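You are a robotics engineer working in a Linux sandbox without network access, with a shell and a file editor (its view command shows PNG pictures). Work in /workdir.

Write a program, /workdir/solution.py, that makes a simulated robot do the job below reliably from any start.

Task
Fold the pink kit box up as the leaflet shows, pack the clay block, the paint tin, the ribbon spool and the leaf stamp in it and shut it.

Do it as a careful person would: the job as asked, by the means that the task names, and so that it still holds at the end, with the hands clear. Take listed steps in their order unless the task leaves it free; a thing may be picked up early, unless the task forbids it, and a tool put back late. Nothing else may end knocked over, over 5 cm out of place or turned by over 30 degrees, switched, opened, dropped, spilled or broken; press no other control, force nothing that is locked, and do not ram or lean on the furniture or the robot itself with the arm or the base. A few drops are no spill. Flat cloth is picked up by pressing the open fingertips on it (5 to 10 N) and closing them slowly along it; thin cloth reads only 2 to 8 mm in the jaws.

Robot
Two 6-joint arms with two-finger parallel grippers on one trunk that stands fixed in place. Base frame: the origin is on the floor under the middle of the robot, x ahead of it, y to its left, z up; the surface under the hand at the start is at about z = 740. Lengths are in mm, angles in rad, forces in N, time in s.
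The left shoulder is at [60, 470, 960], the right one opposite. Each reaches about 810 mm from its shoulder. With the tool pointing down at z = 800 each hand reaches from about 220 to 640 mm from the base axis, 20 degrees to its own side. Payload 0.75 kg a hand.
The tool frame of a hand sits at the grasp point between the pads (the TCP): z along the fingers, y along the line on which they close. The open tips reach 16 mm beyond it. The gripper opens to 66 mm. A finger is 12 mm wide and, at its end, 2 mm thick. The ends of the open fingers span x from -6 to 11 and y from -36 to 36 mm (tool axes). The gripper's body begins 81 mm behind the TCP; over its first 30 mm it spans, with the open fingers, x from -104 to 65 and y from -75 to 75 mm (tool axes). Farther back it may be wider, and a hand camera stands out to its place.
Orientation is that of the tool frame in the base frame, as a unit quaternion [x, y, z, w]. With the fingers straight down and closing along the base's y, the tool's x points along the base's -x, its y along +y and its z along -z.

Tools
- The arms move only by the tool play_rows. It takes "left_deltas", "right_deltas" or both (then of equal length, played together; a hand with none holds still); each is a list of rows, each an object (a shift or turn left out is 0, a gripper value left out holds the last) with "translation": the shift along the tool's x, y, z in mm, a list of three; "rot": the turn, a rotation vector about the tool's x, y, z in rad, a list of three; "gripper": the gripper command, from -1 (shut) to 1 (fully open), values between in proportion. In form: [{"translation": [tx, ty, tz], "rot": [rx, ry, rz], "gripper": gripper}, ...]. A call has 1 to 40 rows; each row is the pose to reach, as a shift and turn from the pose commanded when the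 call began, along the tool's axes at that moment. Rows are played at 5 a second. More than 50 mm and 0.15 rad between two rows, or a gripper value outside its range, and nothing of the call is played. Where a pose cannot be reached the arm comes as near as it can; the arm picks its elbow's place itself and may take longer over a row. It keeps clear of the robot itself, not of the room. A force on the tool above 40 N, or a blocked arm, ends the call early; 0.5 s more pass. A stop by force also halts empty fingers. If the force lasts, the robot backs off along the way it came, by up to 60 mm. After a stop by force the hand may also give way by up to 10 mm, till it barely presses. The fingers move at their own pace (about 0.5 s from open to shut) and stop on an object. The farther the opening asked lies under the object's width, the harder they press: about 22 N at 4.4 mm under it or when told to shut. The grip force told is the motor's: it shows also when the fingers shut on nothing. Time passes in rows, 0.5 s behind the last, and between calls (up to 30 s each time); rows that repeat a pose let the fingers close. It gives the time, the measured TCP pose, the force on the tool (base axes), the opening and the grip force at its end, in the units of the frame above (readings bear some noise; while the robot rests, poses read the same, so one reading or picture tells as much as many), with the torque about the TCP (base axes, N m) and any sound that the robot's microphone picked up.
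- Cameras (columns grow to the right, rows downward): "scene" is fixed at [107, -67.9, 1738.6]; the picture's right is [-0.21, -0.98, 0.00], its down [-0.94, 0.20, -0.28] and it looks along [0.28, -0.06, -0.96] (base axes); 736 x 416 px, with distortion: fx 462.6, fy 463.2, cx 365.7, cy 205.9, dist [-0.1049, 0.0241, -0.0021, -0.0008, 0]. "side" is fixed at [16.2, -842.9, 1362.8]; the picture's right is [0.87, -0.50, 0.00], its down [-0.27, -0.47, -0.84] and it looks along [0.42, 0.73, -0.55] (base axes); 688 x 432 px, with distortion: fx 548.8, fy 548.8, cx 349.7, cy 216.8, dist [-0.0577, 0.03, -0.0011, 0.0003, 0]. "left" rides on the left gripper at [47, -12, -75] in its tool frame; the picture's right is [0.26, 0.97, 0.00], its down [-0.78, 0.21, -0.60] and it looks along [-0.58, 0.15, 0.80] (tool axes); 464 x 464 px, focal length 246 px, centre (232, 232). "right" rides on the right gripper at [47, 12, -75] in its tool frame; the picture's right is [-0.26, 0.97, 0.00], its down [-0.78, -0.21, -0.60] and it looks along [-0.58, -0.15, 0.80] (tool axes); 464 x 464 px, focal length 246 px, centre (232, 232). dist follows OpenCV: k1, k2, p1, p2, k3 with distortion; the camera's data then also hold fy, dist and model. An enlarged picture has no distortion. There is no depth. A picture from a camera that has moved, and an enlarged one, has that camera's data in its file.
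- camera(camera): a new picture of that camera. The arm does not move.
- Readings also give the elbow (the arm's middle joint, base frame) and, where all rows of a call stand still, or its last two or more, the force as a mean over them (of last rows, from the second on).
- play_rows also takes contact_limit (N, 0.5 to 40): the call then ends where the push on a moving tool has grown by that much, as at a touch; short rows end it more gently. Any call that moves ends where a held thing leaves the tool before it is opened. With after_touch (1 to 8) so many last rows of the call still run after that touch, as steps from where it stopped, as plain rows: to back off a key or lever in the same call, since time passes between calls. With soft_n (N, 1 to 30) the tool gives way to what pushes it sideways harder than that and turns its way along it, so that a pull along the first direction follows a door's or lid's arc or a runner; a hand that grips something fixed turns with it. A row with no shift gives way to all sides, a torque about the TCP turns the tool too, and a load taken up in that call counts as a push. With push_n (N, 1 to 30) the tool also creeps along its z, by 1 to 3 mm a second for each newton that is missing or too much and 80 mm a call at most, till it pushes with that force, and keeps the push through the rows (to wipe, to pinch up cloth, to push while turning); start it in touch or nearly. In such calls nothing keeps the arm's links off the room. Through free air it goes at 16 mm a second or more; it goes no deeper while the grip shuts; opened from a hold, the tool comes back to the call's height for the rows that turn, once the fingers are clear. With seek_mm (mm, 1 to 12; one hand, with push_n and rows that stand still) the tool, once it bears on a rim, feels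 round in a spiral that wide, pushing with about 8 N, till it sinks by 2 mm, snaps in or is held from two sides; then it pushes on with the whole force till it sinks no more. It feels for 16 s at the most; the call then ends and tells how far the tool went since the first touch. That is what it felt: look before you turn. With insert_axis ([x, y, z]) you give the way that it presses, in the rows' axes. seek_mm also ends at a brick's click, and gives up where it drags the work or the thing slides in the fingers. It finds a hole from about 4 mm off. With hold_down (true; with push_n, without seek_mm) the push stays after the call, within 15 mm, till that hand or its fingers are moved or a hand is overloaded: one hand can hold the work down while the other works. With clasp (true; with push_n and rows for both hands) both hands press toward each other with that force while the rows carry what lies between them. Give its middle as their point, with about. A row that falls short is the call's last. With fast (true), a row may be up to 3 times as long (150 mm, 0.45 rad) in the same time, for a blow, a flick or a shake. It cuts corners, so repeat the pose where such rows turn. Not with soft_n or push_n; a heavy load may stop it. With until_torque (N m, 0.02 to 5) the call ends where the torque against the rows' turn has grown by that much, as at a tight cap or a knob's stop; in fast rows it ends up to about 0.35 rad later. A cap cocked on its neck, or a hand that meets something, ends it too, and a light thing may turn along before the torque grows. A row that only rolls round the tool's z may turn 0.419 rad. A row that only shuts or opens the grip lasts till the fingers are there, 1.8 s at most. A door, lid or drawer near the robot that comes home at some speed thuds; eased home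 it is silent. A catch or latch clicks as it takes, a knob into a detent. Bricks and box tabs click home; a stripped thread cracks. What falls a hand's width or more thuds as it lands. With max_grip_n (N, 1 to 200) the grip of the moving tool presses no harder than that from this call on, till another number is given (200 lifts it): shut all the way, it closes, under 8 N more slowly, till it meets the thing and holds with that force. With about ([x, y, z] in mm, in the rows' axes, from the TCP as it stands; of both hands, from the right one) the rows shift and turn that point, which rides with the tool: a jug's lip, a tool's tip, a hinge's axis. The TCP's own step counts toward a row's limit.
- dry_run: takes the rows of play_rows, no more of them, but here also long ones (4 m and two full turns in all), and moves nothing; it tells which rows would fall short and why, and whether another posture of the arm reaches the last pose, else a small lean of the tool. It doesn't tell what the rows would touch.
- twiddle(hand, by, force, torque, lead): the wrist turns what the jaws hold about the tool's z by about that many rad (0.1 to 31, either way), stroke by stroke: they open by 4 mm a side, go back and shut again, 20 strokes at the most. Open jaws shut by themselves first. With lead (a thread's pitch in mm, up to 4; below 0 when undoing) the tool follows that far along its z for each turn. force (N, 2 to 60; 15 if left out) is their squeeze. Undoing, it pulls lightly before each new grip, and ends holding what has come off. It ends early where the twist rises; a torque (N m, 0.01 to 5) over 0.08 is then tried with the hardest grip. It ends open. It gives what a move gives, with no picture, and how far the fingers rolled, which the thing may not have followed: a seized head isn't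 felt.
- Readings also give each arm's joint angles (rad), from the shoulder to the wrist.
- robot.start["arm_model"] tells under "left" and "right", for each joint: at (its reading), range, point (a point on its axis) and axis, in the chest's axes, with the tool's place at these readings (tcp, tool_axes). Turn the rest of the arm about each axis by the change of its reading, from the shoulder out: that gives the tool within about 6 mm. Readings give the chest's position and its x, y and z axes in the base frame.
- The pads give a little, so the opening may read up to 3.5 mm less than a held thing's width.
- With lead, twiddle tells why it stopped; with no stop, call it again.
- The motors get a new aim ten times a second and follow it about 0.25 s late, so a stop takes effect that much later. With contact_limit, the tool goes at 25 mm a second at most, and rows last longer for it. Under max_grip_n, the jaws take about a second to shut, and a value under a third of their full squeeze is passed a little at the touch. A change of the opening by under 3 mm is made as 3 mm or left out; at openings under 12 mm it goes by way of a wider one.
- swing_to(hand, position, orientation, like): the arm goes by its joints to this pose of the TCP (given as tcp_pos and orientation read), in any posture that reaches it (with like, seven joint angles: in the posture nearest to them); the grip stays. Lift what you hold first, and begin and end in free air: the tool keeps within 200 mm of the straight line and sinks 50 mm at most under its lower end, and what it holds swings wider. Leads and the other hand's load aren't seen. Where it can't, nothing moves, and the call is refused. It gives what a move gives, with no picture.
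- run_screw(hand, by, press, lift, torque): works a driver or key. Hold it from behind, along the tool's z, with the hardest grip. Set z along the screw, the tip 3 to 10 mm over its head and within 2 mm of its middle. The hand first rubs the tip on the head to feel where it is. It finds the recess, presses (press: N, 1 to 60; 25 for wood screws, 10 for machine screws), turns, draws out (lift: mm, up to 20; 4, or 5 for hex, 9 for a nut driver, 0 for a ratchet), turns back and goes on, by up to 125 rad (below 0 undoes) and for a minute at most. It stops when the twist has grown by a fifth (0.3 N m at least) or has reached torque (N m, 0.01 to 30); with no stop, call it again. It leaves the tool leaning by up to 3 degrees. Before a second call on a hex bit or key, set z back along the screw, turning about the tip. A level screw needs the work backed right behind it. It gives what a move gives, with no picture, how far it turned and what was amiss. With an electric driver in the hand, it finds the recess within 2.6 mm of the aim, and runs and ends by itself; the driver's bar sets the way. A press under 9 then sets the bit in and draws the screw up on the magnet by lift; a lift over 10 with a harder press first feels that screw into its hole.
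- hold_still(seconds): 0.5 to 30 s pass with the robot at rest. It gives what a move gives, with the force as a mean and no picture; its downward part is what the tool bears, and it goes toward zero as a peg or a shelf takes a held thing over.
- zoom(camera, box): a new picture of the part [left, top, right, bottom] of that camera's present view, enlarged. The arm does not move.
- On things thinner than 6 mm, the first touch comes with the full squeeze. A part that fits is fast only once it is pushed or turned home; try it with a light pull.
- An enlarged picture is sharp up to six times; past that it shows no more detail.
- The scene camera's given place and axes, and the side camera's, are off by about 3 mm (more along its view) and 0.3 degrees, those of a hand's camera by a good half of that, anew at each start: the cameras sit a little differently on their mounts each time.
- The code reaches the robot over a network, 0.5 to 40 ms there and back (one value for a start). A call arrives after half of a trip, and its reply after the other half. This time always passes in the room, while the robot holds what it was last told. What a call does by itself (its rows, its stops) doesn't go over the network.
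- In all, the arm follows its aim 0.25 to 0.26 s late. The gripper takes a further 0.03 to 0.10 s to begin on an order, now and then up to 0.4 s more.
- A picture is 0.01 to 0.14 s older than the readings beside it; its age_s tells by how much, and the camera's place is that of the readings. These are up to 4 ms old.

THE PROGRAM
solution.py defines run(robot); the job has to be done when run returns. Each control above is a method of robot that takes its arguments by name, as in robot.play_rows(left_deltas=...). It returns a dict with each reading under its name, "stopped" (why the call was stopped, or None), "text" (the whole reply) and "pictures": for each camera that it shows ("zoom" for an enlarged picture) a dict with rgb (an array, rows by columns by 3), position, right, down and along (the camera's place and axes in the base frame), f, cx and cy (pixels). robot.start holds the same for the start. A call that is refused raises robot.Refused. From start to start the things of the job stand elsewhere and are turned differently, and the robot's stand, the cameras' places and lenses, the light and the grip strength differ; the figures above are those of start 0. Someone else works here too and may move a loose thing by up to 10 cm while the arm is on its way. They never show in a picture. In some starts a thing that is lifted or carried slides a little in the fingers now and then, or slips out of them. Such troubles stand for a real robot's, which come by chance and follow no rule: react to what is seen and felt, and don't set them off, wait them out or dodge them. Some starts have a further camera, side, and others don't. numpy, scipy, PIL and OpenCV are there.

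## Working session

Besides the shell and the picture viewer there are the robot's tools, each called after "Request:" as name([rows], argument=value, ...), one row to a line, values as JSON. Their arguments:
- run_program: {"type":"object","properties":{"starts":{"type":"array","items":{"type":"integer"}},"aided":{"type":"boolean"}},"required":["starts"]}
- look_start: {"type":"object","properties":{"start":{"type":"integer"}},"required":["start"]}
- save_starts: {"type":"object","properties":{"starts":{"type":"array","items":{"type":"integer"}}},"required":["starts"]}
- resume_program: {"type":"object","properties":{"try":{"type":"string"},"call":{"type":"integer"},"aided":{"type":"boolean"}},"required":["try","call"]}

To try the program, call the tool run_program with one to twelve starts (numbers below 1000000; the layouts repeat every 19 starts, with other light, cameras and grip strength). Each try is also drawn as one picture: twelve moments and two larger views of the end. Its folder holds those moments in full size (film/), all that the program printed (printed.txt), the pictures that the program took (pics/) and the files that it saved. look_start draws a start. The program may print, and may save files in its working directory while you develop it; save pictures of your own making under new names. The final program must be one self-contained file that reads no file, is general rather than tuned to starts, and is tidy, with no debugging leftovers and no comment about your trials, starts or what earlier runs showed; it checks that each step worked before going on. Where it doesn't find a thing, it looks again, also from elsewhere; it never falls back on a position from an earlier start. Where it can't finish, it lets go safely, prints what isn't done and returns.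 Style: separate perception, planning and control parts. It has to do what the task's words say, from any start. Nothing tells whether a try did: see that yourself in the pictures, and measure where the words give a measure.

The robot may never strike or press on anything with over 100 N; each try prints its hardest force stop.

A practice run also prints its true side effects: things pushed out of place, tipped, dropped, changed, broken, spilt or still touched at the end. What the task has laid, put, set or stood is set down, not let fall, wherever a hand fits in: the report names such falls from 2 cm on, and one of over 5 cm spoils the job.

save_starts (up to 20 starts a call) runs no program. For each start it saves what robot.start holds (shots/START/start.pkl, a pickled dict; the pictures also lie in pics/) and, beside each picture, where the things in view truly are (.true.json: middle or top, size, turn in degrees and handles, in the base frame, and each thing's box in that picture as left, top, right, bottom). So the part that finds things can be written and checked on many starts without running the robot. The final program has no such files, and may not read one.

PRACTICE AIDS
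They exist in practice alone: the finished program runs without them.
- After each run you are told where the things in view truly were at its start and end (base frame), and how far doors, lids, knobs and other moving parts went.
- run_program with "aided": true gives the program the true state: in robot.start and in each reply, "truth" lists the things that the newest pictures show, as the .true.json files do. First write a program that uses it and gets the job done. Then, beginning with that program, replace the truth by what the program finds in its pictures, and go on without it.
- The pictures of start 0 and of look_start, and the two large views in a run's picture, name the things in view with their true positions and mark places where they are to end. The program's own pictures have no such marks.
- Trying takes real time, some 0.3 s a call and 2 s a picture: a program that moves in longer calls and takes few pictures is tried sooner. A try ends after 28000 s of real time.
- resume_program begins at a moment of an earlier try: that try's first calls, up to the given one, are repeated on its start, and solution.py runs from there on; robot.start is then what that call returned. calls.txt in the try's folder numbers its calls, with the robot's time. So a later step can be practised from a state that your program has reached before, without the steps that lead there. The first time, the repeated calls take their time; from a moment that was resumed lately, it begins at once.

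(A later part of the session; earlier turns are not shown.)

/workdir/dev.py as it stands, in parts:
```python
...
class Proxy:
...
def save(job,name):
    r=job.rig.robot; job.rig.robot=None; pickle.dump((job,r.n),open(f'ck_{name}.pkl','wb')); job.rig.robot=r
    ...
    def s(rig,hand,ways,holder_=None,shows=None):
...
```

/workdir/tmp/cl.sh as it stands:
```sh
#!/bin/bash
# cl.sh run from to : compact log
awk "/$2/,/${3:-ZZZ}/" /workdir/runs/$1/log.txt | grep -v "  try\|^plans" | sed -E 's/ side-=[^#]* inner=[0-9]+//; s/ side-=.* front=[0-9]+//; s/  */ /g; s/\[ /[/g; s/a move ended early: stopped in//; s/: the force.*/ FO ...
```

```bash
cd /workdir; cat dev.py; W=200 tmp/cl.sh 076_start105 '' | head -70
```

```text
"""development harness: runs stages of the job from src/, with checkpoints and comparisons with the truth"""
import glob,pickle,copy,os,sys,time,traceback,types
M=types.ModuleType('job'); sys.modules['job']=M
exec(compile(''.join(open(f).read() for f in sorted(glob.glob('/workdir/src/[1-9]*.py'))),'ALL','exec'),M.__dict__)
globals().update({k:v for k,v in M.__dict__.items() if not k.startswith('__')})
np.set_printoptions(precision=1,suppress=True,linewidth=220)
TN={'side-':'left side','side+':'right side','front ear-':'left front ear','front ear+':'right front ear','back ear-':'left back ear','back ear+':'right back ear','front':'front wall','top':'wall top','inner':'inner wall','back':'back wall','lid':'lid','wing-':'left lid wing','wing+':'right lid wing','flap':'lid flap'}
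class Proxy:
    def __init__(s,r,n=0): s.r=r; s.n=n; s.start=r.start; s.Refused=r.Refused; s.truth={}; s.time=0; s.note(r.start); s.log=open('log.txt','a')
    def note(s,rep):
        for t in rep.get('truth') or []: s.truth[t['name']]=t
        s.time=rep.get('time',s.time); s.last=rep
    def __getattr__(s,k):
        def f(*a,**kw):
            s.n+=1; rep=getattr(s.r,k)(*a,**kw); s.note(rep)
            for l in rep.get('text','').split('\n'):
                if l.startswith('heard'): (L if 'click' in l else print)('   [%d] %s'%(s.n,l[:110]))
            return rep
        return f
def L(*a): print(*a,file=open('log.txt','a'))
def st(p): return np.array([p@ALONG,p@ACROSS])
def tr(r,k): return r.truth.get('pink kit box '+TN.get(k,'-'),{}).get('now',np.nan)
SEEN={}
def state(job,tag=''):
    r=job.rig.robot; b=job.box; t=r.truth.get('pink kit box'); e=''
    if t: e='err %s'%np.r_[b.origin[:2]-t['centre'][:2],(b.yaw+90-t['yaw']+180)%360-180]
    (L if QUIET else print)(tag,'#%d t=%.0f'%(r.n,r.time),'box',st(b.origin),'%.1f'%b.yaw,e,' '.join('%s=%.0f/%.0f'%(k.replace(' ear','E'),a,tr(r,k)) for k,a in b.angles.items() if (abs(a)>1 or abs(tr(r,k))>2) and (abs(a-SEEN.get(k,(0,0))[0])>2 or abs(tr(r,k)-SEEN.get(k,(0,0))[1])>2)))
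    SEEN.update({k:(a,tr(r,k)) for k,a in b.angles.items()})
def save(job,name):
    r=job.rig.robot; job.rig.robot=None; pickle.dump((job,r.n),open(f'ck_{name}.pkl','wb')); job.rig.robot=r
def load(robot,path):
    job,n=pickle.load(open(path,'rb')); job.rig.robot=Proxy(robot,n); job.rig.__dict__.setdefault('clicks',0)
    if 'scene' not in job.__dict__:
        job.scene=M.Scene(); job.scene.belief,job.scene.loose,job.scene.leaflet=job.belief,job.things,job.leaflet; job.back_raised=False
    if 'things' in job.scene.__dict__:
        job.scene.loose,job.scene.packed={},{}
        for t in job.scene.__dict__.pop('things').values(): job.scene.note(t)
    job.__dict__.setdefault('pressed',False); job.scene.__dict__.setdefault("most_twist",60); job.scene.__dict__.setdefault("edge",145)
    for a in job.arms.values(): a.__dict__.setdefault('command',a.loaded+a.lead)
    SEEN.update({k:(a,np.nan) for k,a in job.box.angles.items()}); return job
NOW=[]
def dump(b,shots,g):
    if not NOW or len(g)<2 or os.environ.get('PAR'): return
    r=NOW[0]; sh=[]
    for s in shots:
        v=copy.copy(s.view); v.smooth=None; v.rgb=cv2.imencode('.png',v.rgb)[1]; v.pink,v.green=np.packbits(v.pink),np.packbits(v.green); sh.append(s._replace(view=v))
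    pickle.dump((b,sh,g,{k:tr(r,k) for k in TN}),open('ch_%03d.pkl'%r.n,'wb'))
def hook():
    obs=M.Belief.observe; ch=M.Belief.choose; inside=[]
    def observe(s,shot):
        f=obs(s,shot); L('  try' if inside else 'look',shot.camera,f.matched,round(f.share,2),'sur %.1f'%f.surprise,*(['m',int(misfit(s.corrected(shot),s.box))] if inside else [f.values[:3],np.degrees(f.values[3:6])]),f.values[6:],'' if f.good else 'POOR'); return f
    M.Belief.observe=observe
    def choose(s,shots,g,*a):
        dump(s,shots,g); inside.append(1); r=ch(s,shots,g,*a); inside.pop(); L('chose',r,len(g),{k:round(s.box.angles[k]) for x in g for k in x}); return r
    M.Belief.choose=choose
    sh=M.Scene.shows
    def shows(s,shot,folds):
        v=s.belief.corrected(shot); b=s.box; r=sh(s,shot,folds)
        L('shows',r,{k:round(a) for k,a in folds.items()},[int(misfit(v,b.bent({n:b.angles[n]+p*(a-b.angles[n]) for n,a in folds.items()}))) for p in (0,.15,.3,.6,.8,1,1.2)]); return r
    M.Scene.shows=shows
    play=M.Rig.play
    def p(s,paths,**k):
        try: play(s,paths,**k)
        except M.Trouble as e: L('T STOP',str(e)[:150]); raise
        finally: L('#%d'%s.robot.n,*['%s n=%d tip %s z%.1f miss %s gap %.1f'%(h,len(r),st(s.arms[h].tip),s.arms[h].tip[2]-740,s.arms[h].tip-s.arms[h].goal.tip,s.arms[h].gap)+' F%.0f,%.0f,%.0f g%.0f'%(*(np.array(s.robot.last.get(h+'_wrist_force',[0,0,0]))@s.arms[h].belief.box.R),s.robot.last.get(h+'_gripper_force',0)) for h,r in paths.items()],'B%s'%np.r_[st(np.array(s.robot.truth['pink kit box']['centre'],float)),s.robot.truth['pink kit box']['yaw']] if s.robot.truth else '',' '.join('%s=%.0f'%(k.replace(' ear','E'),tr(s.robot,k)) for k in TN if abs(tr(s.robot,k))>2))
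    M.Rig.play=p
    bp=M.best_pair
    def b(f,s):
        L('plans',len(f),len(s)); r=bp(f,s); L('pair',*[(x.hand,getattr(x.ways,'keywords',None)) for x in r]); return r
    M.best_pair=b
    bt=M.plan_transfer
    def t(arms,thing,*a):
        r=bt(arms,thing,*a); L('transfer',thing.name,st(thing.foot),'->',st(r[2].foot),r[0].hand,tuple(r[1]),'%.0f'%(r[2].yaw-thing.yaw)); return r
    M.plan_transfer=t
    ft=M.find_thing
    def f(v,t,*a):
        r=ft(v,t,*a); L('thing',t.name,'F%d'%t.fallen if t.fallen else '',a[0],st(r[0].foot),r[0].yaw,'%.2f'%r[1]); return r
    M.find_thing=f
hook()
NAMES='side- side+ fear- fear+ front roll bear- bear+ wall flat wing+ wing- flap lift pack shut press'.split()
QUIET=[]
def stages(robot,names,ck=None):
    """names: 'begin', step names or ranges 'a..b' of NAMES, or functions(job)"""
    job=load(robot,ck) if ck else M.Job(Proxy(robot)); todo=[]; NOW[:]=[job.rig.robot]
    for n in names: todo+=NAMES[NAMES.index(n.split('..')[0]):NAMES.index(n.split('..')[1])+1] if isinstance(n,str) and '..' in n else [n]
    steps=dict(zip(NAMES,job.steps()))
    try:
        for n in todo:
            t0=time.process_time(); L('STAGE',n)
            if n in steps: job.carry_out(steps[n])
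            elif isinstance(n,str): getattr(job,n)()
            else: n(job); n=n.__name__
            state(job,n+' cpu%.0f'%(time.process_time()-t0)); save(job,n)
        if QUIET: print('finished')
    except Exception as e:
        del QUIET[:]; print(e if isinstance(e,M.Trouble) else traceback.format_exc()[-700:]); state(job,'FAILED in %s'%n)
    return job
def why(job,strokes,subject,room):
    for s in strokes:
        ways=s.ways(subject); k=getattr(s.ways,'keywords',{})
        try: rows=[Row(job.arms[s.hand].joints(w.tip,w.R),w.gap,NO_FORCE) for w in ways]
        except Trouble: continue
        q=np.array([r.q for r in rows]); sl=np.minimum(q-JOINT_LOW,JOINT_HIGH-q); i,j=np.unravel_index(sl.argmin(),sl.shape)
        c,r=job.arms[s.hand].spheres(rows); f=FINGERS
        parts=dict(chest=np.maximum(c[...,0]-CHEST,c[...,2]-880)-15-r,wall=WALL-8-c@ALONG-r,fing=room.for_fingers.query(c[:,:f])[0]-r[:,:f],body=room.for_body.query(c[:,f:])[0]-r[:,f:]-6,table=c[:,f:,2]-740-r[:,f:]-6)
        print(s.hand,{a:b for a,b in k.items() if a not in('size','name','last')},'slack %.2f way%d q%d'%(sl.min(),i,j+1),' '.join('%s %.0f@%d,%d'%(n,p.min(),*np.unravel_index(p.argmin(),p.shape)) for n,p in parts.items() if p.min()<20))
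def trace(job,names,chunk=1):
    """from now on strokes run in short calls and are logged"""
    r=job.rig.robot; stroke=M.Rig.stroke.__wrapped__ if hasattr(M.Rig.stroke,'__wrapped__') else M.Rig.stroke; play=M.Rig.play; ctx={}
    def s(rig,hand,ways,holder_=None,shows=None):
        holder=holder_ or OTHER[hand]
        ctx.update(hand=hand,holder=holder,box=job.box,c0=np.array(r.truth['pink kit box']['centre']),h0=rig.arms[holder].tip,y0=r.truth['pink kit box']['yaw'])
        def p(rig,paths,**k):
            for i in range(0,len(paths[hand]),chunk):
                play(rig,{h:x[i:i+chunk] for h,x in paths.items()},**k); A=rig.arms[hand]; b=ctx['box']; t=r.truth['pink kit box']
                I=lambda v:','.join('%d'%round(x) for x in v); L('T at',I(b.local(A.tip)),'push',I(A.goal.push@b.R),'lag',I((A.goal.tip-A.tip)@b.R),'gap %.0f/%.0f'%(A.aim.gap,A.gap),'|',' '.join('%.0f'%tr(r,n) for n in names),'| box',I((t['centre']-ctx['c0'])@b.R),'%.0f'%(t['yaw']-ctx['y0']),'F %.0f %.0f'%tuple(np.linalg.norm(r.last[h+'_wrist_force']) for h in (hand,holder)))
                if ctx.get('joints') or getattr(M,'JOINTS',0): L('J q',np.round(1000*A.q).astype(int),'err',np.round(1000*(A.q-A.aim.q)).astype(int),'load',np.round(1000*(A.loaded-A.aim.q)).astype(int),'lead',np.round(1000*A.lead).astype(int),'F',np.array(r.last[hand+'_wrist_force'])@b.R)
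        M.Rig.play=p
        try: stroke(rig,hand,ways,holder_,shows)
        finally: M.Rig.play=play
    s.__wrapped__=stroke; M.Rig.stroke=s
def untrace(job): M.Rig.stroke=M.Rig.stroke.__wrapped__
def sync(job):
    """a replay may have gone otherwise than the first run: take new bearings"""
    for h in HANDS: job.arms[h].read(job.rig.robot.start); job.arms[h].lose_track(); job.rig.regain_track(h)
    job.survey()
def show(job,tag):
    r=job.rig.robot; job.rig.shoot('scene'); T=r.truth; z=lambda n:T['pink kit box '+n]['centre'][2]
    L('T',tag,'t=%.0f'%r.time,'lid z',z('lid'),'flap z',z('lid flap'),*['%s=%.1f'%(n,tr(r,n)) for n in ('back','lid','flap','wing-','wing+','back ear+','back ear-')])
STAGE <function sync at 0x7f2df5e00ea0>
chose True 1 {}
thing clay block 9 [293 259] 330 0.92
thing paint tin 9 [249 343] 0 0.91
thing ribbon spool 9 [318 330] 0 0.76
thing leaf stamp 9 [222. 272] 242 0.83
STAGE <function scoops at 0x7f2e05343e20>
pair ('R', {'along': -25, 'lean': 0, 'flip': 1, 'closing': 0}) ('L', {'along': 50, 'lean': -20, 'flip': -1})
#405 L [353 228] z88 miss [3 0 0] gap 9 F1,5,2 g0 B[274 289 150. ] wing-=90 wing+=89 flap=76
#406 R [-28 409] z106 miss [1 2 1] gap 0 F1,-1,4 g23 B[274 289 150. ] wing-=90 wing+=89 flap=76
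look R 352 1 sur 1 [0 0 0] [0. -0. 0.] [0 -0 -0 -1 0 0 -0. -3] 
T MODE 53 67
look L 139 0.95 sur 1 [0 0 -0] [0 -0. 0] [-0 -0 -0. -0 0 0 -0 0] 
#409 L [350. 228] z67 miss [1 -0 1] gap 9 F-0,5,3 g0 B[274 289 150. ] wing-=90 wing+=89 flap=76
#410 L [349 222] z53 miss [-3 3. -4] gap 7 F2,2,18 g0 B[274 289 150. ] wing-=90 wing+=89 flap=76
#412 R [308 315] z144 miss [-0 -0 -2] gap 0 F-10,1,-0 g23 B[275 289 150. ] lid=49 wing-=90 wing+=89 flap=76
#413 R [308 315] z143 miss [-0 -0 -3] gap 0 F-10,1,0 g22 B[275 289 150. ] lid=49 wing-=90 wing+=89 flap=76
T at 21,-25,144 push 3,0,-3 lag 0,0,3 gap 0/0 | 49 76 | box 0,0,0 0 F 10 18
#414 R [320 313] z127 miss [-0 -1. -3] gap 0 F-11,1,0 g23 B[275 289 150. ] lid=57 wing-=90 wing+=89 flap=76
T at 33,-25,127 push 2,0,-3 lag 1,0,3 gap 0/0 | 57 76 | box 0,0,0 0 F 11 18
#415 R [330 310] z104 miss [-0 -1 -5] gap 0 F-11,1,0 g22 B[275 289 150. ] lid=67 wing-=90 wing+=89 flap=76
T at 43,-25,104 push 2,0,-4 lag 2,0,5 gap 0/0 | 67 76 | box 0,0,0 0 F 11 17
#416 L [350 222] z53 miss [-2 3 -3] gap 6 F1,-2,12 g0 B[275 289 150. ] lid=67 wing-=90 wing+=89 flap=76
T at 86,54,54 push 0,0,-16 lag -2,-4,4 gap 9/7 | 67 76 | box 0,0,0 0 F 12 13
#417 L [349 222] z53 miss [-2 3 -3] gap 6 F0,-2,11 g0 B[275 289 150. ] lid=67 wing-=90 wing+=89 flap=84
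T at 85,54,54 push 0,0,-16 lag -2,-4,4 gap 9/7 | 67 84 | box 0,0,0 0 F 11 11
#418 L [349 223] z52 miss [-2 3 -4] gap 5 F3,6,10 g0 B[275 289 151. ] lid=67 wing-=90 wing+=89 flap=88
T at 85,54,53 push 0,0,-16 lag -2,-4,4 gap 9/6 | 67 88 | box 0,0,0 1 F 12 13
#419 L [348 223] z52 miss [-2 3 -4] gap 7 F2,6,10 g0 B[276 290 151. ] lid=66 wing-=90 wing+=89 flap=94
T at 84,54,53 push 0,0,-16 lag -2,-4,4 gap 9/7 | 66 94 | box 0,-1,0 1 F 12 15
#420 R [334 311] z105 miss [1 -1 4] gap 0 F-16,0,8 g23 B[280. 292 153. ] lid=66 wing-=90 wing+=89 flap=95
T at 47,-27,106 push 1,0,-4 lag 1,2,-4 gap 0/0 | 66 95 | box 3,-3,0 2 F 18 11
#421 R [336. 310] z89 miss [0 -3 -3] gap 0 F-12,1,3 g23 B[280 293 154. ] lid=74 wing-=90 wing+=89 flap=102
T at 49,-27,89 push 1,0,-4 lag 2,2,4 gap 0/0 | 74 102 | box 0,-1,0 1 F 12 11
#422 R [337 310. ] z80 miss [-0 -3 -3] gap 0 F-12,0,2 g23 B[281 294 154. ] lid=77 wing-=90 wing+=89 flap=105
T at 50,-27,81 push 1,0,-4 lag 3,2,4 gap 0/0 | 77 105 | box 0,-1,0 0 F 12 10
#423 R [339 309] z73 miss [-0 -3 -2] gap 0 F-13,2,5 g23 B[281 294 154. ] lid=80 wing-=90 wing+=89 flap=105
T at 52,-27,74 push 1,0,-4 lag 3,2,2 gap 0/0 | 80 105 | box 0,0,0 0 F 14 7
#424 R [308 314] z142 miss [-1 0 -4] gap 0 F11,-2,-0 g23 B[281 294 154. ] lid=84 wing-=90 wing+=89 flap=101
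#425 L [350 227] z84 miss [1 0 -3. ] gap 9 F0,-1,-7 g1 B[282 291 154. ] lid=64 wing-=90 wing+=89 flap=76
chose False 1 {'back': 90, 'lid': 58}
T MODE 44 61
look L 0 0 sur 0 [0. 0. 0.] [0. 0. 0.] [0. 0. 0. 0. 0. 0. 0. 0.] POOR
```

```bash
cd /workdir; grep -n "^def \|^class \|^[A-Z_, ]* = " src/5*.py | cut -c1-150; sed -n '/^def on_lid/,/^def lid_pushes/p' src/5*.py; tail -5 runs/076_start105/printed.txt; tail -3 runs/076_start105/log.txt; ls runs/076_start105 runs/076_start105/pics | head -40
```

```text
4:HOME = {"left": Way(np.array([330.0, 290.0, 910.0]), tool_axes(heading(90)), OPEN),
6:FINGERS = 2 * len(FINGER_BALLS)
7:BEST_SCORE = 24
14:class Room:
37:def standing(cloud):
41:def apart(one, other):
47:def feasible(arms, strokes, subject, room):
68:def best(plans):
74:def best_pair(firsts, seconds):
88:def detours(*postures):
97:def route(arm, goal, room, other, laden=False):
126:HOLD_FORCE, SLIDE_FORCE, EDGE_FORCE, PLANT_FORCE = 21.0, 17.0, 14.0, 6.0
127:SETTING_TIME = 25  # s for which a crease is held, so that it sets and springs back less
128:LIFTED_REST, BACK_REST = 14, 24  # where the back wall comes to rest under the lid's weight, once lifted and once upright
129:SCOOP_LID, SCOOP_TILT = 67, 53  # how far the lid is bent, and the guiding finger leans, when the flap is scooped in
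130:LEANS = (0, 10, -10, 20, -20, 30, -30)
133:def spring_back(bent):
137:def crease_moment(length, bent):
142:def swing(out, inward, degrees):
146:def named(part, ways):
150:def part_of(ways, *parts):
154:def by_pad(pad, closing, R, gap, push=NO_FORCE, step=ROW_SHIFT):
160:def press_ways(box, spot, closing, pitch, lean, flip, force):
162:    R = tool_axes(box.R @ heading(closing), pitch, lean, flip)
167:def postures(ways, hands, cost=0.0, most=45, **fixed):
176:def presses(hands, spots, force=HOLD_FORCE):
181:def holding_spots(panel, lifted, us, vs):
193:def finger_at(box, name, along, twist, flip):
199:        R = turn(up, -yaw * twist) @ tool_axes(-out, pitch, lean, flip)
206:def edge_ways(way, out, width, twist, force=EDGE_FORCE, feel=()):
218:def raise_ways(box, name, size, last, along, lean, twist, flip, gap=26, dwell=0):
251:def back_wall_ways(box, along, lean, flip):
271:def flatten_ways(box, **posture):
278:def ear_ways(box, name, last, along, lean, sway, flip):
298:def flank(R, direction, depth):
305:def tuck_ways(box, name, closing, pitch, lean, flip):
308:    R = tool_axes(box.R @ heading(closing), pitch, lean, flip)
321:def astride(inner, outer, lean, flip):
328:def prop_ways(box, along, lean, flip):
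331:        R = tool_axes(box.v, np.interp(gap, (36, OPEN), (-10, -3)), lean, flip)
340:def roll_ways(box, along, lean, flip):
392:def seat_ways(box, along, lean, flip, u):
402:def wall_grip_ways(box, along, lean, flip):
408:def pinch_ways(box, along, lean, flip):
410:    R = tool_axes(box.u, 0, lean, flip)
417:def lid_lift_ways(box, along, lean, flip, last):
431:def on_lid(box, back, lid, along, lean, flip, closing, force=4.0):
443:def lid_ways(box, last, **hand):
452:def pressing_ways(box, **hand):
459:def shut_ways(box, **hand):
465:def shoehorn_ways(box, along, lean, flip):
471:        R = turn(box.v, tilt) @ turn(box.u, lean) @ tool_axes(box.u, 0, 0, flip)
480:def vantages(hand, points, facing):
490:def towing(stroke, goal):
498:def variants(ways, alongs, leans=LEANS, hands=HANDS, **fixed):
504:def raisings(name, alongs, **fixed):
516:def pair_up(arms, work, box, obstacles):
529:def side_work(mark):
537:def front_ear_work(mark):
545:def front_work():
550:def roll_work():
555:def back_ear_work(mark):
561:def back_wall_work():
567:def flatten_work():
572:def wing_work(mark):
578:def flap_work():
583:def lift_work(last=68):
589:def lid_pushes(ways):
593:def shut_work():
600:TRAY = {"side+": 89, "side-": 89, "front ear+": 90, "front ear-": 90, "front": 90, "top": 86, "inner": 93}
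601:WALLS_UP = {"side+": 72, "side-": 72, "front ear+": 70, "front ear-": 70}
604:class Place(namedtuple("Place", "nominal spots")):
614:PLACES = SIDES_PLACE, FRONT_PLACE, BACK_PLACE, PACK_PLACE = (
619:NUDGES = ((0, 0, 0), (10, -10, 0), (-10, 10, 0), (0, 0, 5), (0, 0, -5), (-12, -8, 0), (12, 8, 0))
620:SLIDE_SPOTS = {"left": [("front", 120, 60), ("base", 70, 70), ("base", 45, 35), ("inner", 160, 40)],
624:def around(middle, box):
630:def lies_at(box, goal, shift, twist):
634:def swept_by(box, goal, place, edge):
643:def in_the_way(thing, box, swept):
649:def plan_place(arms, work, goals, obstacles):
658:def dragged(paths):
667:def plan_slide(arms, box, goal, room):
677:HOVER, TAKING_SLACK, LEAVING_SLACK, SWEEP_MARGIN = 72.0, 22.0, 9.0, 9.0
681:def squared(thing, grip):
686:def grip_width(thing, grip):
690:def grip_ways(thing, grip, slack, rise):
692:    R = tool_axes(heading(thing.yaw + grip.closing), *grip[1:])
698:def putting_ways(thing, grip):
704:def leaving_ways(thing, grip):
709:def grips(thing):
716:def grip_cost(thing, grip):
721:def best_transfer(arms, thing, targets, room):
745:def plan_transfer(arms, thing, targets, box, others):
759:def turned(thing, cost):
763:def table_spots(spacing):
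768:def parking_spots(thing, swept, others):
779:def stops(thing, box, others):
792:def packing_spots(thing, box, others):
def on_lid(box, back, lid, along, lean, flip, closing, force=4.0):
    """Shut fingers push the lid's end from outside: their flank on its edge while it is low, then their tips on its face."""
    slope = back + lid
    R, t = box.bent({"back": back, "lid": lid}).frames()["lid"]
    tilt = np.interp(slope, (20, 90, 135, 180), (16, 24, 24, 20))
    axes = turn(box.v, -tilt) @ turn(box.u, lean) @ tool_axes(box.R @ heading(closing), 0, 0, flip)
    touching = max(slope, 90 - tilt + (14 if closing else 20))
    inward, outward = swing(box.u, -UP, touching), swing(box.u, -UP, touching + 90)
    tip = R @ [-314, along, 0] + t + np.interp(slope, (20, 60), (34, 25)) * inward
    return Way(tip + np.abs(outward @ axes[:, :2]) @ [6, 2] * outward, axes, 0, -force * outward, 14)


def lid_ways(box, last, **hand):
    """Shut fingers push the lid from behind: the back wall rises, and then the lid bends over to `last`."""
    back, lid = box.angles["back"], box.angles["lid"]
    bends = [(bent, np.interp(bent, (back, 90), (lid, lid + 10))) for bent in np.r_[back, steps(back, 90, 8)]]
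    ways = [on_lid(box, *bend, **hand) for bend in bends + [(90, bent) for bent in steps(lid + 10, last, 6)]]
    behind = ways[0]._replace(tip=ways[0].tip - 22 * unit(ways[0].push), push=NO_FORCE, step=20)
    return [behind._replace(tip=behind.tip + np.interp(back + lid, (30, 110), (80, 15)) * UP), behind] + ways


def pressing_ways(box, **hand):
    """The lid, with its flap in the box, is pressed shut till its creases have set."""
    shut = on_lid(box, 90, 90, force=0, **hand)
    high, low = (shut._replace(tip=shut.tip + rise * UP, step=step) for rise, step in ((60, 25), (20, 5)))
    return [high] + named("press", [shut._replace(push=-10 * UP, step=6, dwell=SETTING_TIME), shut, low, high])


def shut_ways(box, **hand):
    """The lid is bent over till its flap hangs before the front wall, then on till it is in the box, and pressed shut."""
    return (named("over", lid_ways(box, 50, **hand)) + named("near", [on_lid(box, 90, bent, **hand) for bent in (50, 58, SCOOP_LID)])
            + named("in", [on_lid(box, 90, bent, **hand) for bent in steps(SCOOP_LID, 84, 4)]) + pressing_ways(box, **hand)[1:])


def shoehorn_ways(box, along, lean, flip):
    """One finger presses on the front wall's top, and the back of the other scoops the flap into the box.

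    The hand leans far out while the flap comes down past the thick part of the finger, and then stands up.
    """
    def way(tilt, force=0.0, rise=0.0, step=4):
        R = turn(box.v, tilt) @ turn(box.u, lean) @ tool_axes(box.u, 0, 0, flip)
        return by_pad(box.at(86.5, along, 53 + rise + 6 * abs(R[2, 0])), -box.u, R, 9, -force * UP, step)

    last = way(29)
    return (named("down", [way(SCOOP_TILT, rise=30, step=9), way(SCOOP_TILT, rise=8, step=9)._replace(firm=(box.u,))])
            + named("out", [way(SCOOP_TILT, 16)]) + named("scoop", [way(tilt, 16) for tilt in steps(SCOOP_TILT, 29, 3)])
            + named("away", [last, last._replace(tip=last.tip - 50 * last.R[:, 2] + 25 * box.u, step=12)]))


def vantages(hand, points, facing):
    """Places from which a hand's camera looks down on one of the points, turned about that far."""
    def ways(_, point, R):
        return [Way(point + 120 * UP + 45 * unit(R[:, 0] * [1, 1, 0]), R, OPEN)]

    return [Stroke(hand, partial(ways, point=point, R=tool_axes(heading(90 + facing + closing), pitch, lean)),
                   (abs(pitch) + abs(lean - 10) + abs(closing)) / 8)
            for point, closing, pitch, lean in itertools.product(points, (-15, 0, 15), (0, 20, -20), (0, 20, -20))]


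def towing(stroke, goal):
    """A stroke that goes on, with its last hold, till the box is at the goal."""
    def ways(box):
        return stroke.ways(box) + [stroke.ways(between(box, goal, part))[-1] for part in (0.5, 1)]

    return stroke._replace(ways=ways)


def variants(ways, alongs, leans=LEANS, hands=HANDS, **fixed):
    """All the ways of making a stroke, the later places along the hinge costing more."""
    return [Stroke(hand, partial(ways, along=along, lean=lean, flip=flip, **fixed), abs(lean) / 4 + rank)
            for hand, (rank, along), lean, flip in itertools.product(hands, enumerate(alongs), leans, (1, -1))]


def raisings(name, alongs, **fixed):
    return [stroke for twist in (1, -1)
            for stroke in variants(raise_ways, alongs, (0, 15 * twist), name=name, twist=twist, **fixed)]


# ---- two hands on the box

# What two hands are to do together: one of the strokes, which takes the folds through the stages,
# and one of the holds. With `close`, the holding fingers may touch standing card.
Work = namedtuple("Work", "strokes holds stages close", defaults=(False,))


def pair_up(arms, work, box, obstacles):
    """The best stroke and hold for some work."""
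    clouds = [box.bent(stage).cloud() for stage in [{}] + work.stages]
    upright = standing(np.vstack(clouds))
    if np.any((upright[:, 0] < CHEST + 2) & (upright[:, 2] > TABLE_Z + 20)):
        raise NoRoom("the card would meet the robot's chest")
    still = clouds[0][np.linalg.norm(clouds[-1] - clouds[0], axis=1) < 15]
    workers = feasible(arms, work.strokes, box, Room(obstacles, still))
    hands = {OTHER[plan.stroke.hand] for plan in workers[:30]}
    room = Room(obstacles, upright) if work.close else Room(np.vstack([obstacles, upright]))
    return best_pair(workers, feasible(arms, [hold for hold in work.holds if hold.hand in hands], box, room))


def side_work(mark):
    name, sign = "side" + mark, SIGN[mark]
    u = 40 if sign > 0 else 0
    spots = holding_spots("base", (u, 134 * sign), (-40, 0, 40), (-10 * sign, -25 * sign, -38 * sign))
    return Work(raisings(name, (-u * sign,), size=(48, 177, 38), last=130, dwell=SETTING_TIME),
                presses(HANDS, spots), [{name: 78}])


def front_ear_work(mark):
    name, sign = "front ear" + mark, SIGN[mark]
    spots = [(u, -sign * v, 0) for u in (0, -30, -60) for v in (20, 50)]
    strokes = [stroke._replace(cost=stroke.cost + abs(sway) / 6) for sway in (0, -15, -30, -45)
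               for stroke in variants(ear_ways, (40, 32), LEANS, name=name, last=138, sway=sway)]
    return Work(strokes, presses(HANDS, spots), [{name: 70}])


def front_work():
    spots = holding_spots("base", (140, 0), (-35, -15, 5, 25), (-40, 0, 40))
    return Work(raisings("front", (0,), size=(101.5, 173, 38), last=92, gap=OPEN), presses(HANDS, spots), [{"front": 44}])


def roll_work():
    return Work(variants(roll_ways, (-35, -28, -42), (0, 10), ["left"]),
                variants(prop_ways, (-15, -30, -45), LEANS[:5], ["right"]), [TRAY], close=True)


def back_ear_work(mark):
    name, sign = "back ear" + mark, SIGN[mark]
    spots = [(u, -sign * v, 0) for u in (40, 10, -170, -200) for v in (20, 50)]
    return Work(postures(tuck_ways, HANDS, most=30, name=name), presses(HANDS, spots), [{name: 92}])


def back_wall_work():
    spots = [(u, v, abs(v + 20) / 8) for u in (10, 30) for v in (-20, 0)]
    return Work(variants(back_wall_ways, (20, 35, 0), (15, -15), ["right"]), presses(["left"], spots, 15.0),
                [{"back": bent} for bent in steps(0, 90, 15)])


def flatten_work():
    strokes = [stroke for v in (-20, 20) for stroke in postures(flatten_ways, ["right"], spot=(-195, v), force=HOLD_FORCE)]
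    return Work(strokes, presses(["left"], [(u, v, 0) for u in (10, 30) for v in (-20, 20)]), [{"back": 0, "lid": 0}])


def wing_work(mark):
    name, sign = "wing" + mark, SIGN[mark]
    spots = holding_spots("lid", (-205, 124 * sign), (-185, -205, -225), (0, -12 * sign, -26 * sign))
    return Work(raisings(name, (-21 * sign,), size=(41.3, 160, 31), last=170), presses(HANDS, spots), [{name: 88}])


def flap_work():
    spots = [(u, v, abs(v + 20) / 8) for u in (-190, -210, -230) for v in (-40, -20, 0, 20)]
    return Work(raisings("flap", (30, 0), size=(40, 160, 30), last=150), presses(HANDS, spots), [{"flap": 76}])


def lift_work(last=68):
    spots = [(u, v, 0) for u in (20, 40) for v in (20, 40)]
    return Work(variants(lid_lift_ways, (-250, -235), (25, 18), ["right"], last=last), presses(["left"], spots),
                [{"back": bent} for bent in steps(0, last, 20)])


def lid_pushes(ways):
sync cpu1 #404 t=998 box [283. 297.] 60.6 err [11.1  1.1  0.6] 
try #408 t=1009 box [281.9 297.6] 60.4 err [10.8 -0.   0.4] wing-=93/90
the left hand does not see the box where it lay
FAILED in <function scoops at 0x7f2e05343e20> #427 t=1037 box [281.9 297.6] 60.4 err [ 3.8 -5.  -3.6] back=90/nan lid=58/64
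chose False 1 {'back': 90, 'lid': 58}
T MODE 44 61
look left 0 0.0 sur 0.0 [0. 0. 0.] [0. 0. 0.] [0. 0. 0. 0. 0. 0. 0. 0.] POOR
runs/076_start105:
calls.txt
ck_sync.pkl
film
film.png
log.txt
pics
printed.txt
solution.py

runs/076_start105/pics:
452_scene.json
452_scene.png
455_scene.json
455_scene.png
458_right.json
458_right.png
459_left.json
459_left.png
477_left.json
477_left.png
478_left.json
478_left.png
```

```bash
cd /workdir; W=150 tmp/cl.sh 077_start104 'STAGE shut' | sed 's/wing-=[0-9]* wing+=[0-9]* //'; cat runs/077_start104/printed.txt | tail
```

```text
STAGE shut
pair ('R', {'along': -25, 'lean': 10, 'flip': 1, 'closing': 0}) ('L', {'along': 50, 'lean': -20, 'flip': 1})
#404 L [351 224] z84 miss [0 0 -3] gap 9 F-0,6,2 g0 B[282 297. 150. ] back=15 flap=75
#405 R [-31 410] z101 miss [2 -1 0] gap 0 F2,0,3 g26 B[282 297. 150. ] back=15 flap=75
look R 338 1 sur 1 [-0 0 0] [0. -0. 0.] [0 -0 0. -1 1 -0 0 0] 
look L 174 0.82 sur 0 [0 0 -0] [0. -0 0] [-0. -0 -0 0. -0. -0 0 -0. ] 
#408 L [351 227. ] z65 miss [2. -0 -0] gap 9 F0,4,2 g0 B[282 297. 150. ] back=15 flap=75
#409 L [352 223. ] z55 miss [-0 3 -2] gap 7 F3,-0,19 g0 B[282 297. 150. ] back=15 flap=75
#411 R [308 314] z144 miss [-1. -0 -3] gap 0 F-12,3,0 g26 B[284 297. 150. ] back=15 lid=49 flap=76
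#412 R [308 314] z144 miss [-0 -0 -3] gap 0 F-10,3,-0 g26 B[283 297 150. ] back=15 lid=50 flap=76
#413 R [319 311] z126 miss [-1 -1 -4] gap 0 F-13,3,0 g25 B[283 297 150. ] back=15 lid=58 flap=76
#414 R [329 308] z104 miss [-1 -2 -5] gap 0 F-14,3,1 g26 B[283 297 150. ] back=15 lid=68 flap=76
#415 L [351 223] z55 miss [0 3 -1] gap 8 F3,4,13 g0 B[285. 297 151. ] back=15 lid=67 flap=98
#416 R [332. 308] z97 miss [-1 -3 -4] gap 0 F-13,2,4 g26 B[285. 297 151. ] back=15 lid=71 flap=102
#417 R [335. 307] z89 miss [-1 -3 -4] gap 0 F-13,3,3 g26 B[285. 297 151. ] back=15 lid=75 flap=105
#418 R [337 307] z81 miss [-1 -3 -3] gap 0 F-17,3,4 g26 B[285. 297 151. ] back=15 lid=78 flap=106
#419 R [341 307] z76 miss [0 -2 -0] gap 0 F-16,3,6 g26 B[285 299 152. ] back=15 lid=80 flap=105
#420 R [343. 307] z70 miss [1. -2 2. ] gap 0 F-17,2,9 g26 B[287 301 153. ] back=15 lid=83 flap=104
#421 L [390 196] z96 miss [-0 -0 -2] gap 9 F-1,-7,-3 g0 B[287 304 155. ] back=15 lid=89 flap=90
#422 R [342 306] z46 miss [-0 -2 -6] gap 0 F-12,2,8 g26 B[287 304 155. ] back=15 lid=92 flap=88
#424 R [345. 304] z113 miss [-0 0 0] gap 0 F-2,1,-3 g26 B[288 304 155. ] back=15 lid=91 flap=88
chose True 6 {'back': 88, 'lid': 99}
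#427 L [437 29] z170 miss [0 -1 0. ] gap 66 F-0,-6,-2 g0 B[288 304 155. ] back=15 lid=91 flap=88
#428 R [-86 456] z240 miss [1 -4. 0] gap 66 F5,-3,1 g0 B[288 304 155. ] back=15 lid=91 flap=88
chose True 7 {'back': 88, 'lid': 100}
STAGE press
sync cpu1 #339 t=851 box [283.  295.3] 60.3 err [-1.1  1.3  0.3] 
packing the things: a move ended early: stopped in row 6 (right hand): the held thing left the tool; the commanded pose is now the measured one
pack cpu16 #403 t=975 box [283.2 295.4] 60.4 err [-0.9  1.3  0.4] 
shut cpu6 #429 t=1046 box [288.7 300.4] 65.3 err [-2.4  2.7  0.3] back=88/15 lid=100/91 flap=70/88
press cpu0 #429 t=1046 box [288.7 300.4] 65.3 err [-2.4  2.7  0.3] 
```

```bash
cd /workdir; sed -n '/^def finger_at/,/^def ear_ways/p' src/5*.py; W=150 tmp/cl.sh 075_start103 '' | head -60; ls runs/075_start103/pics
```

```text
def finger_at(box, name, along, twist, flip):
    """Gives a function that places the open hand's outer fingertip by its distance from a hinge and its height."""
    hinge, out, up = box.crease(name)
    hinge = hinge + along * np.cross(up, out)

    def way(radial, height, pitch, lean=0.0, yaw=0.0, push=NO_FORCE, step=6, gap=OPEN):
        R = turn(up, -yaw * twist) @ tool_axes(-out, pitch, lean, flip)
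        pad = hinge + (radial + 6 * abs(R[:, 0] @ out)) * out + (height - CARD / 2 + 6 * abs(R[2, 0])) * up
        return by_pad(pad, -out, R, gap, push, step)

    return way


def edge_ways(way, out, width, twist, force=EDGE_FORCE, feel=()):
    """The fingertip stands on the table with one corner against the card's edge. It leans so that
    this corner lifts the edge, and turns so that its other corner goes under the card."""
    edge, planted = -force * out, -PLANT_FORCE * UP
    ways = [way(width + 7, 66, 4, 0, 6), way(width + 7, 8, 4, 0, 6, step=20),
            way(width + 6, 0, 4, 0, 6, planted)._replace(feel=feel), way(width, 0, 4, 0, 6, edge + planted, 3),
            way(width, 0, 4, 0, 6, edge + planted * 0.7)._replace(feel=(-out,))]
    ways += [way(width, 0, 4, lean * twist, 6, edge + planted * 0.7) for lean in (5, 10, 15)]
    return ways + [way(width - pitch / 10, 0, pitch, 15 * twist, yaw, edge * 0.9 + planted * 0.7)
                   for pitch, yaw in ((7, -1), (12, -8), (18, -8), (24, -8), (30, -8))]


def raise_ways(box, name, size, last, along, lean, twist, flip, gap=26, dwell=0):
    """One finger gets under a flat panel and bends it over to the angle `last`.

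    size is the panel's width out of the hinge, the hinge's length, and the finger's lever.
    """
    (_, out, up), (width, length, lever), angle = box.crease(name), size, box.angles[name]
    way = finger_at(box, name, along, twist, flip)
    if angle < 45:
        ways, radius = edge_ways(way, out, width, twist), min(width, 88)
        for bent in steps(4, 32 if width < 60 else 44, 4):
            radial, height = width - radius + radius * np.cos(np.radians(bent)), radius * np.sin(np.radians(bent))
            lift = max(crease_moment(length, bent * radius / width) - 11 * height, 0) / radial
            ways.append(way(radial - 3.5, height - 4, 30, 15 * twist, -8, lift * up - 11 * out))
        if angle < 15:
            ways[-1] = ways[-1]._replace(folds={name: np.degrees(np.arctan2(height, radial))})
    else:
        ways = [way(width + 6, 66, 4, lean), way(width + 6, 24, 22, lean, step=20)]
    first, rest = 40, spring_back(last)
    for bent in np.r_[first, steps(first, last, 8)]:
        radius = lever + np.interp(bent, (first, 62, 110, 170), (2, -3, 0, -8))
        point = swing(out, up, bent) * radius + swing(out, up, bent - 90) * CARD / 2
        push = swing(out, up, max(bent, 62) + 90) * crease_moment(length, bent) / lever
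        settled = np.interp(bent, (first, 75), (0, 1)) if angle < 45 else 1
        ways.append(way(point @ out, point @ up + CARD / 2, np.interp(bent, (first, 90), (30, 12)),
                        15 * twist + settled * (lean - 15 * twist), -8 * (1 - settled), push,
                        gap=np.interp(bent, (first, 90, 135, 160), (OPEN, gap, gap, 0))))
    ways[-1] = ways[-1]._replace(firm=(unit(push),), dwell=dwell)
    for bent in steps(last, rest, 14):
        point = swing(out, up, bent) * np.interp(bent, (rest + 8, last), (width + 9, radius))
        ways.append(way(point @ out + 2, point @ up + 3, 10, lean, step=20, gap=ways[-1].gap))
    return ways + [way(point @ out + 2, width + 24, 10, lean, step=25, gap=ways[-1].gap)]


def back_wall_ways(box, along, lean, flip):
    """One finger gets under the far edge of the flat lid and swings it up till the back wall stands, and down again."""
    (_, out, up), width, force = box.crease("back"), 261, EDGE_FORCE / 2
    way = finger_at(box, "back", along, np.sign(lean), flip)

    def under(slope, inset, share=0.0, step=14):
        point, push = swing(out, up, slope) * (width - inset), share * force * (swing(out, up, slope + 90) / 4 - out)
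        return way(point @ out, point @ up - 4, np.interp(slope, (60, 96), (30, 38)), lean, -8, push, step,
                   np.interp(slope, (25, 60), (OPEN, 30)))

    ways = edge_ways(way, out, width, np.sign(lean), force, feel=(UP,))
    for slope in np.r_[steps(0.6, 5, 0.7), steps(5, 14, 1.5), steps(14, 96, 3)]:
        rising = under(slope, np.interp(slope, (0, 8, 25, 60), (3.5, 6, 10, 20)),
                       np.interp(slope, (2, 8, 25, 50), (0.8, 0.5, 0.3, 0)))
        ways.append(rising._replace(folds={"back": slope - 10, "lid": 10}) if slope in (14, 96) else rising)
    ways += [under(slope, 20, step=20) for slope in steps(96, BACK_REST - 10, 4)]
    clear = under(BACK_REST - 10, -25)
    return ways + [clear, clear._replace(tip=clear.tip + 70 * UP, step=20)]


def flatten_ways(box, **posture):
    """Shut fingers bring the lid back down on the table, and keep it there till its crease has set."""
    high, low, down = press_ways(box, **posture)
    high = high._replace(tip=high.tip + 40 * UP, step=15)
    return [high, low._replace(step=12), down._replace(dwell=SETTING_TIME), low, high]


def ear_ways(box, name, last, along, lean, sway, flip):
STAGE <function sync at 0x7f9bd98b8ea0>
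chose True 1 {}
thing leaf stamp 9 [378. 557] 262 0.88
thing ribbon spool 9 [294 602] 0 0.77
thing clay block 9 [572. 263] 12 0.95
thing paint tin 9 [245 537] 0 0.92
STAGE <function plant at 0x7f9bd98b8fe0>
pair ('R', {'along': 20, 'lean': 15, 'flip': 1}) ('L', {'closing': 270, 'pitch': 15, 'lean': 0, 'flip': -1, 'spot': [10, 0], 'force': 15.0})
#261 L [408 335] z63 miss [0. 0 -1] gap 0 F-1,14,1 g23 B[393 336 135. ]
#262 R [72 362] z71 miss [0 1 2] gap 65 F-7,-0,2 g0 B[393 336 135. ]
look R 461 0.91 sur 0 [0 0 0] [-0. -0. 0.] [-0 -0 -0] 
#264 L [405 331] z2 miss [-4 1 -0] gap 0 F0,3,23 g23 B[393 336 135. ]
#265 R [71 361] z70 miss [0 1 2] gap 65 F5,0,-0 g0 L [405 331] z2 miss [-4 1 -0] gap 0 F-0,2,22 g22 B[393 336 135. ]
T at -326,-23,71 push 0,0,0 lag -1,-1,-2 gap 66/66 | -0 0 | box 0,0,0 0 F 5 22
#266 R [69 360] z50 miss [-1 0 1] gap 65 F1,-0,2 g0 L [405 331] z2 miss [-4 1 -0] gap 0 F-0,2,21 g23 B[393 337 135. ]
T at -328,-22,50 push 0,0,0 lag 1,-1,-1 gap 66/66 | -0 0 | box 1,-1,0 0 F 3 22
#267 R [70 360] z30 miss [-0 1 0] gap 65 F2,-1,2 g0 L [405 331] z2 miss [-4 1 -0] gap 0 F-0,2,21 g23 B[393 337 135. ]
T at -327,-22,30 push 0,0,0 lag 0,-2,-1 gap 66/66 | -0 -0 | box 1,-1,0 0 F 4 22
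#268 R [70 361] z11 miss [-0 0 0] gap 65 F3,1,3 g0 L [405 331] z2 miss [-4 1 -0] gap 0 F-0,2,21 g23 B[393 337 135. ]
T at -327,-23,11 push 0,0,0 lag 0,-1,-1 gap 66/66 | -0 -0 | box 1,-1,0 0 F 4 21
#269 R [69 361] z5 miss [-1 -0 -0] gap 65 F3,0,2 g0 L [405 331] z2 miss [-4 1 -0] gap 0 F1,2,22 g23 B[393 337 135. ]
T at -328,-23,6 push 0,0,-3 lag 1,-1,1 gap 66/66 | -0 -0 | box 1,-1,0 0 F 3 22
#270 R [69 361] z5 miss [-1 -0 3] gap 65 F-5,-0,17 g0 L [405 331] z2 miss [-4 1 -0] gap 0 F-0,2,19 g23 B[393 337 135. ]
T at -328,-23,5 push 0,0,-6 lag 2,-1,-3 gap 66/66 | -0 -0 | box 1,-1,0 0 F 18 19
#276 R [69 361] z5 miss [-1 -0 3] gap 65 F-4,1,20 g1 L [405 331] z2 miss [-4 1 -0] gap 0 F-0,2,21 g22 B[393 337 135. ]
T at -328,-23,5 push 0,0,-6 lag 2,-1,-3 gap 66/66 | -0 -0 | box 0,0,0 0 F 21 21
#277 R [71 361] z5 miss [-2. -0 2. ] gap 65 F-13,-0,10 g0 L [405 331] z2 miss [-4 1 -0] gap 0 F0,7,22 g23 B[393 337 135. ]
T at -326,-23,5 push 2,0,-6 lag 2,-1,-2 gap 66/66 | -0 -0 | box 0,0,0 0 F 16 23
#278 R [78. 360] z6 miss [0 2 2] gap 65 F-8,-0,2 g0 L [405 331] z2 miss [-4 1 -0] gap 0 F1,14,19 g22 B[393 337 135. ]
T at -320,-22,7 push 5,0,-6 lag -3,-1,-2 gap 66/66 | -0 -0 | box 0,0,0 0 F 9 24
#279 R [78 360] z7 miss [-0 1 1] gap 65 F-16,0,1 g0 L [405 331] z2 miss [-4 1 -0] gap 0 F3,6,18 g22 B[393 337 135. ]
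T at -319,-22,7 push 7,0,-6 lag -1,-2,-2 gap 66/66 | -0 -0 | box 0,0,0 0 F 16 19
#280 R [78 360] z7 miss [-0 2 2] gap 65 F-12,0,-0 g0 L [405 331] z2 miss [-4 1 -0] gap 0 F3,5,19 g23 B[393 337 135. ]
T at -319,-22,8 push 7,0,-4 lag -1,-2,-2 gap 66/66 | -0 0 | box 0,0,0 0 F 12 20
298_scene.json
298_scene.png
301_scene.json
301_scene.png
304_right.json
304_right.png
312_right.json
312_right.png
313_zoom.json
313_zoom.png
314_zoom.json
314_zoom.png
315_scene.json
315_scene.png
316_zoom.json
316_zoom.png
322_right.json
322_right.png
```

```bash
cd /workdir; cat runs/075_start103/solution.py; python3 -c "
from PIL import Image
import glob
fs=['312_right','313_zoom','314_zoom','316_zoom','322_right']
ims=[Image.open('runs/075_start103/pics/%s.png'%f).convert('RGB') for f in fs]
ims=[i.resize((int(i.width*420/i.height),420)) for i in ims]
W=sum(i.width for i in ims[:3]); s=Image.new('RGB',(W,840))
x=0
for i in ims[:3]: s.paste(i,(x,0)); x+=i.width
x=0
for i in ims[3:]: s.paste(i,(x,420)); x+=i.width
s.save('tmp/a.png'); print(s.size)"; W=150 tmp/cl.sh 075_start103 '' | tail -n +36 | grep "^T" | head -30
```

```text
exec(open('/workdir/dev.py').read())
def scoops(job):
    r=job.rig.robot; rig=job.rig; M.SCOOP_TILT=53
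    push,guide=job.get_ready(M.PACK_PLACE,M.shut_work())
    for k,(tilt,lid) in enumerate([(53,67),(44,61),(53,67),(57,70),(50,65),(53,69),(53,65)]):
        M.SCOOP_TILT,M.SCOOP_LID=tilt,lid; L('T MODE',tilt,lid)
        job.sight(guide.hand); state(job,'try'); pushing,guiding=push.ways(job.box),guide.ways(job.box)
        rig.stroke(guide.hand,part_of(guiding,'down','out'))
        if not k: rig.stroke(push.hand,part_of(pushing,'over'))
        trace(job,['lid','flap'],2)
        if job.lid_follows(push.hand,part_of(pushing,'near')):
            rig.stroke(guide.hand,part_of(guiding,'scoop')); job.lid_follows(push.hand,part_of(pushing,'in')[:-1])
        untrace(job)
        rig.stroke(push.hand,part_of(pushing,'near')[:1]); rig.stroke(guide.hand,part_of(guiding,'out')+guiding[:1])
        job.scene.belief.loosen('box',[6,6,5]); job.scene.belief.choose([rig.shoot(guide.hand)],[{'back':90,'lid':58}])
def plant(job):
    r=job.rig.robot; rig=job.rig
    stroke,hold=job.get_ready(M.BACK_PLACE,M.back_wall_work()); state(job,'ready'); rig.move({hold.hand:hold.ways(job.box)}); ways=stroke.ways(job.box)
    trace(job,['back','lid'],1); rig.stroke(stroke.hand,ways[:3],hold.hand); rig.shoot('right'); r.zoom(camera='right',box=[232,100,464,332]); r.zoom(camera='right',box=[0,100,232,332])
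    p=View(r.camera(camera='scene')['pictures']['scene']).project(job.arms['right'].tip); r.zoom(camera='scene',box=[int(p[0]-60),int(p[1]-40),int(p[0]+60),int(p[1]+40)])
    rig.stroke(stroke.hand,ways[2:5],hold.hand); rig.shoot('right')
def run(robot):
    t=robot.start['time']; D='/workdir/runs/074_start'
    if t<700: stages(robot,[sync,plant],D+'103/ck_bear+.pkl')
    elif t<880: stages(robot,[sync,'pack..press'],D+'104/ck_lift.pkl')
    else: stages(robot,[sync,scoops],D+'105/ck_pack.pkl')
(1260, 840)
```

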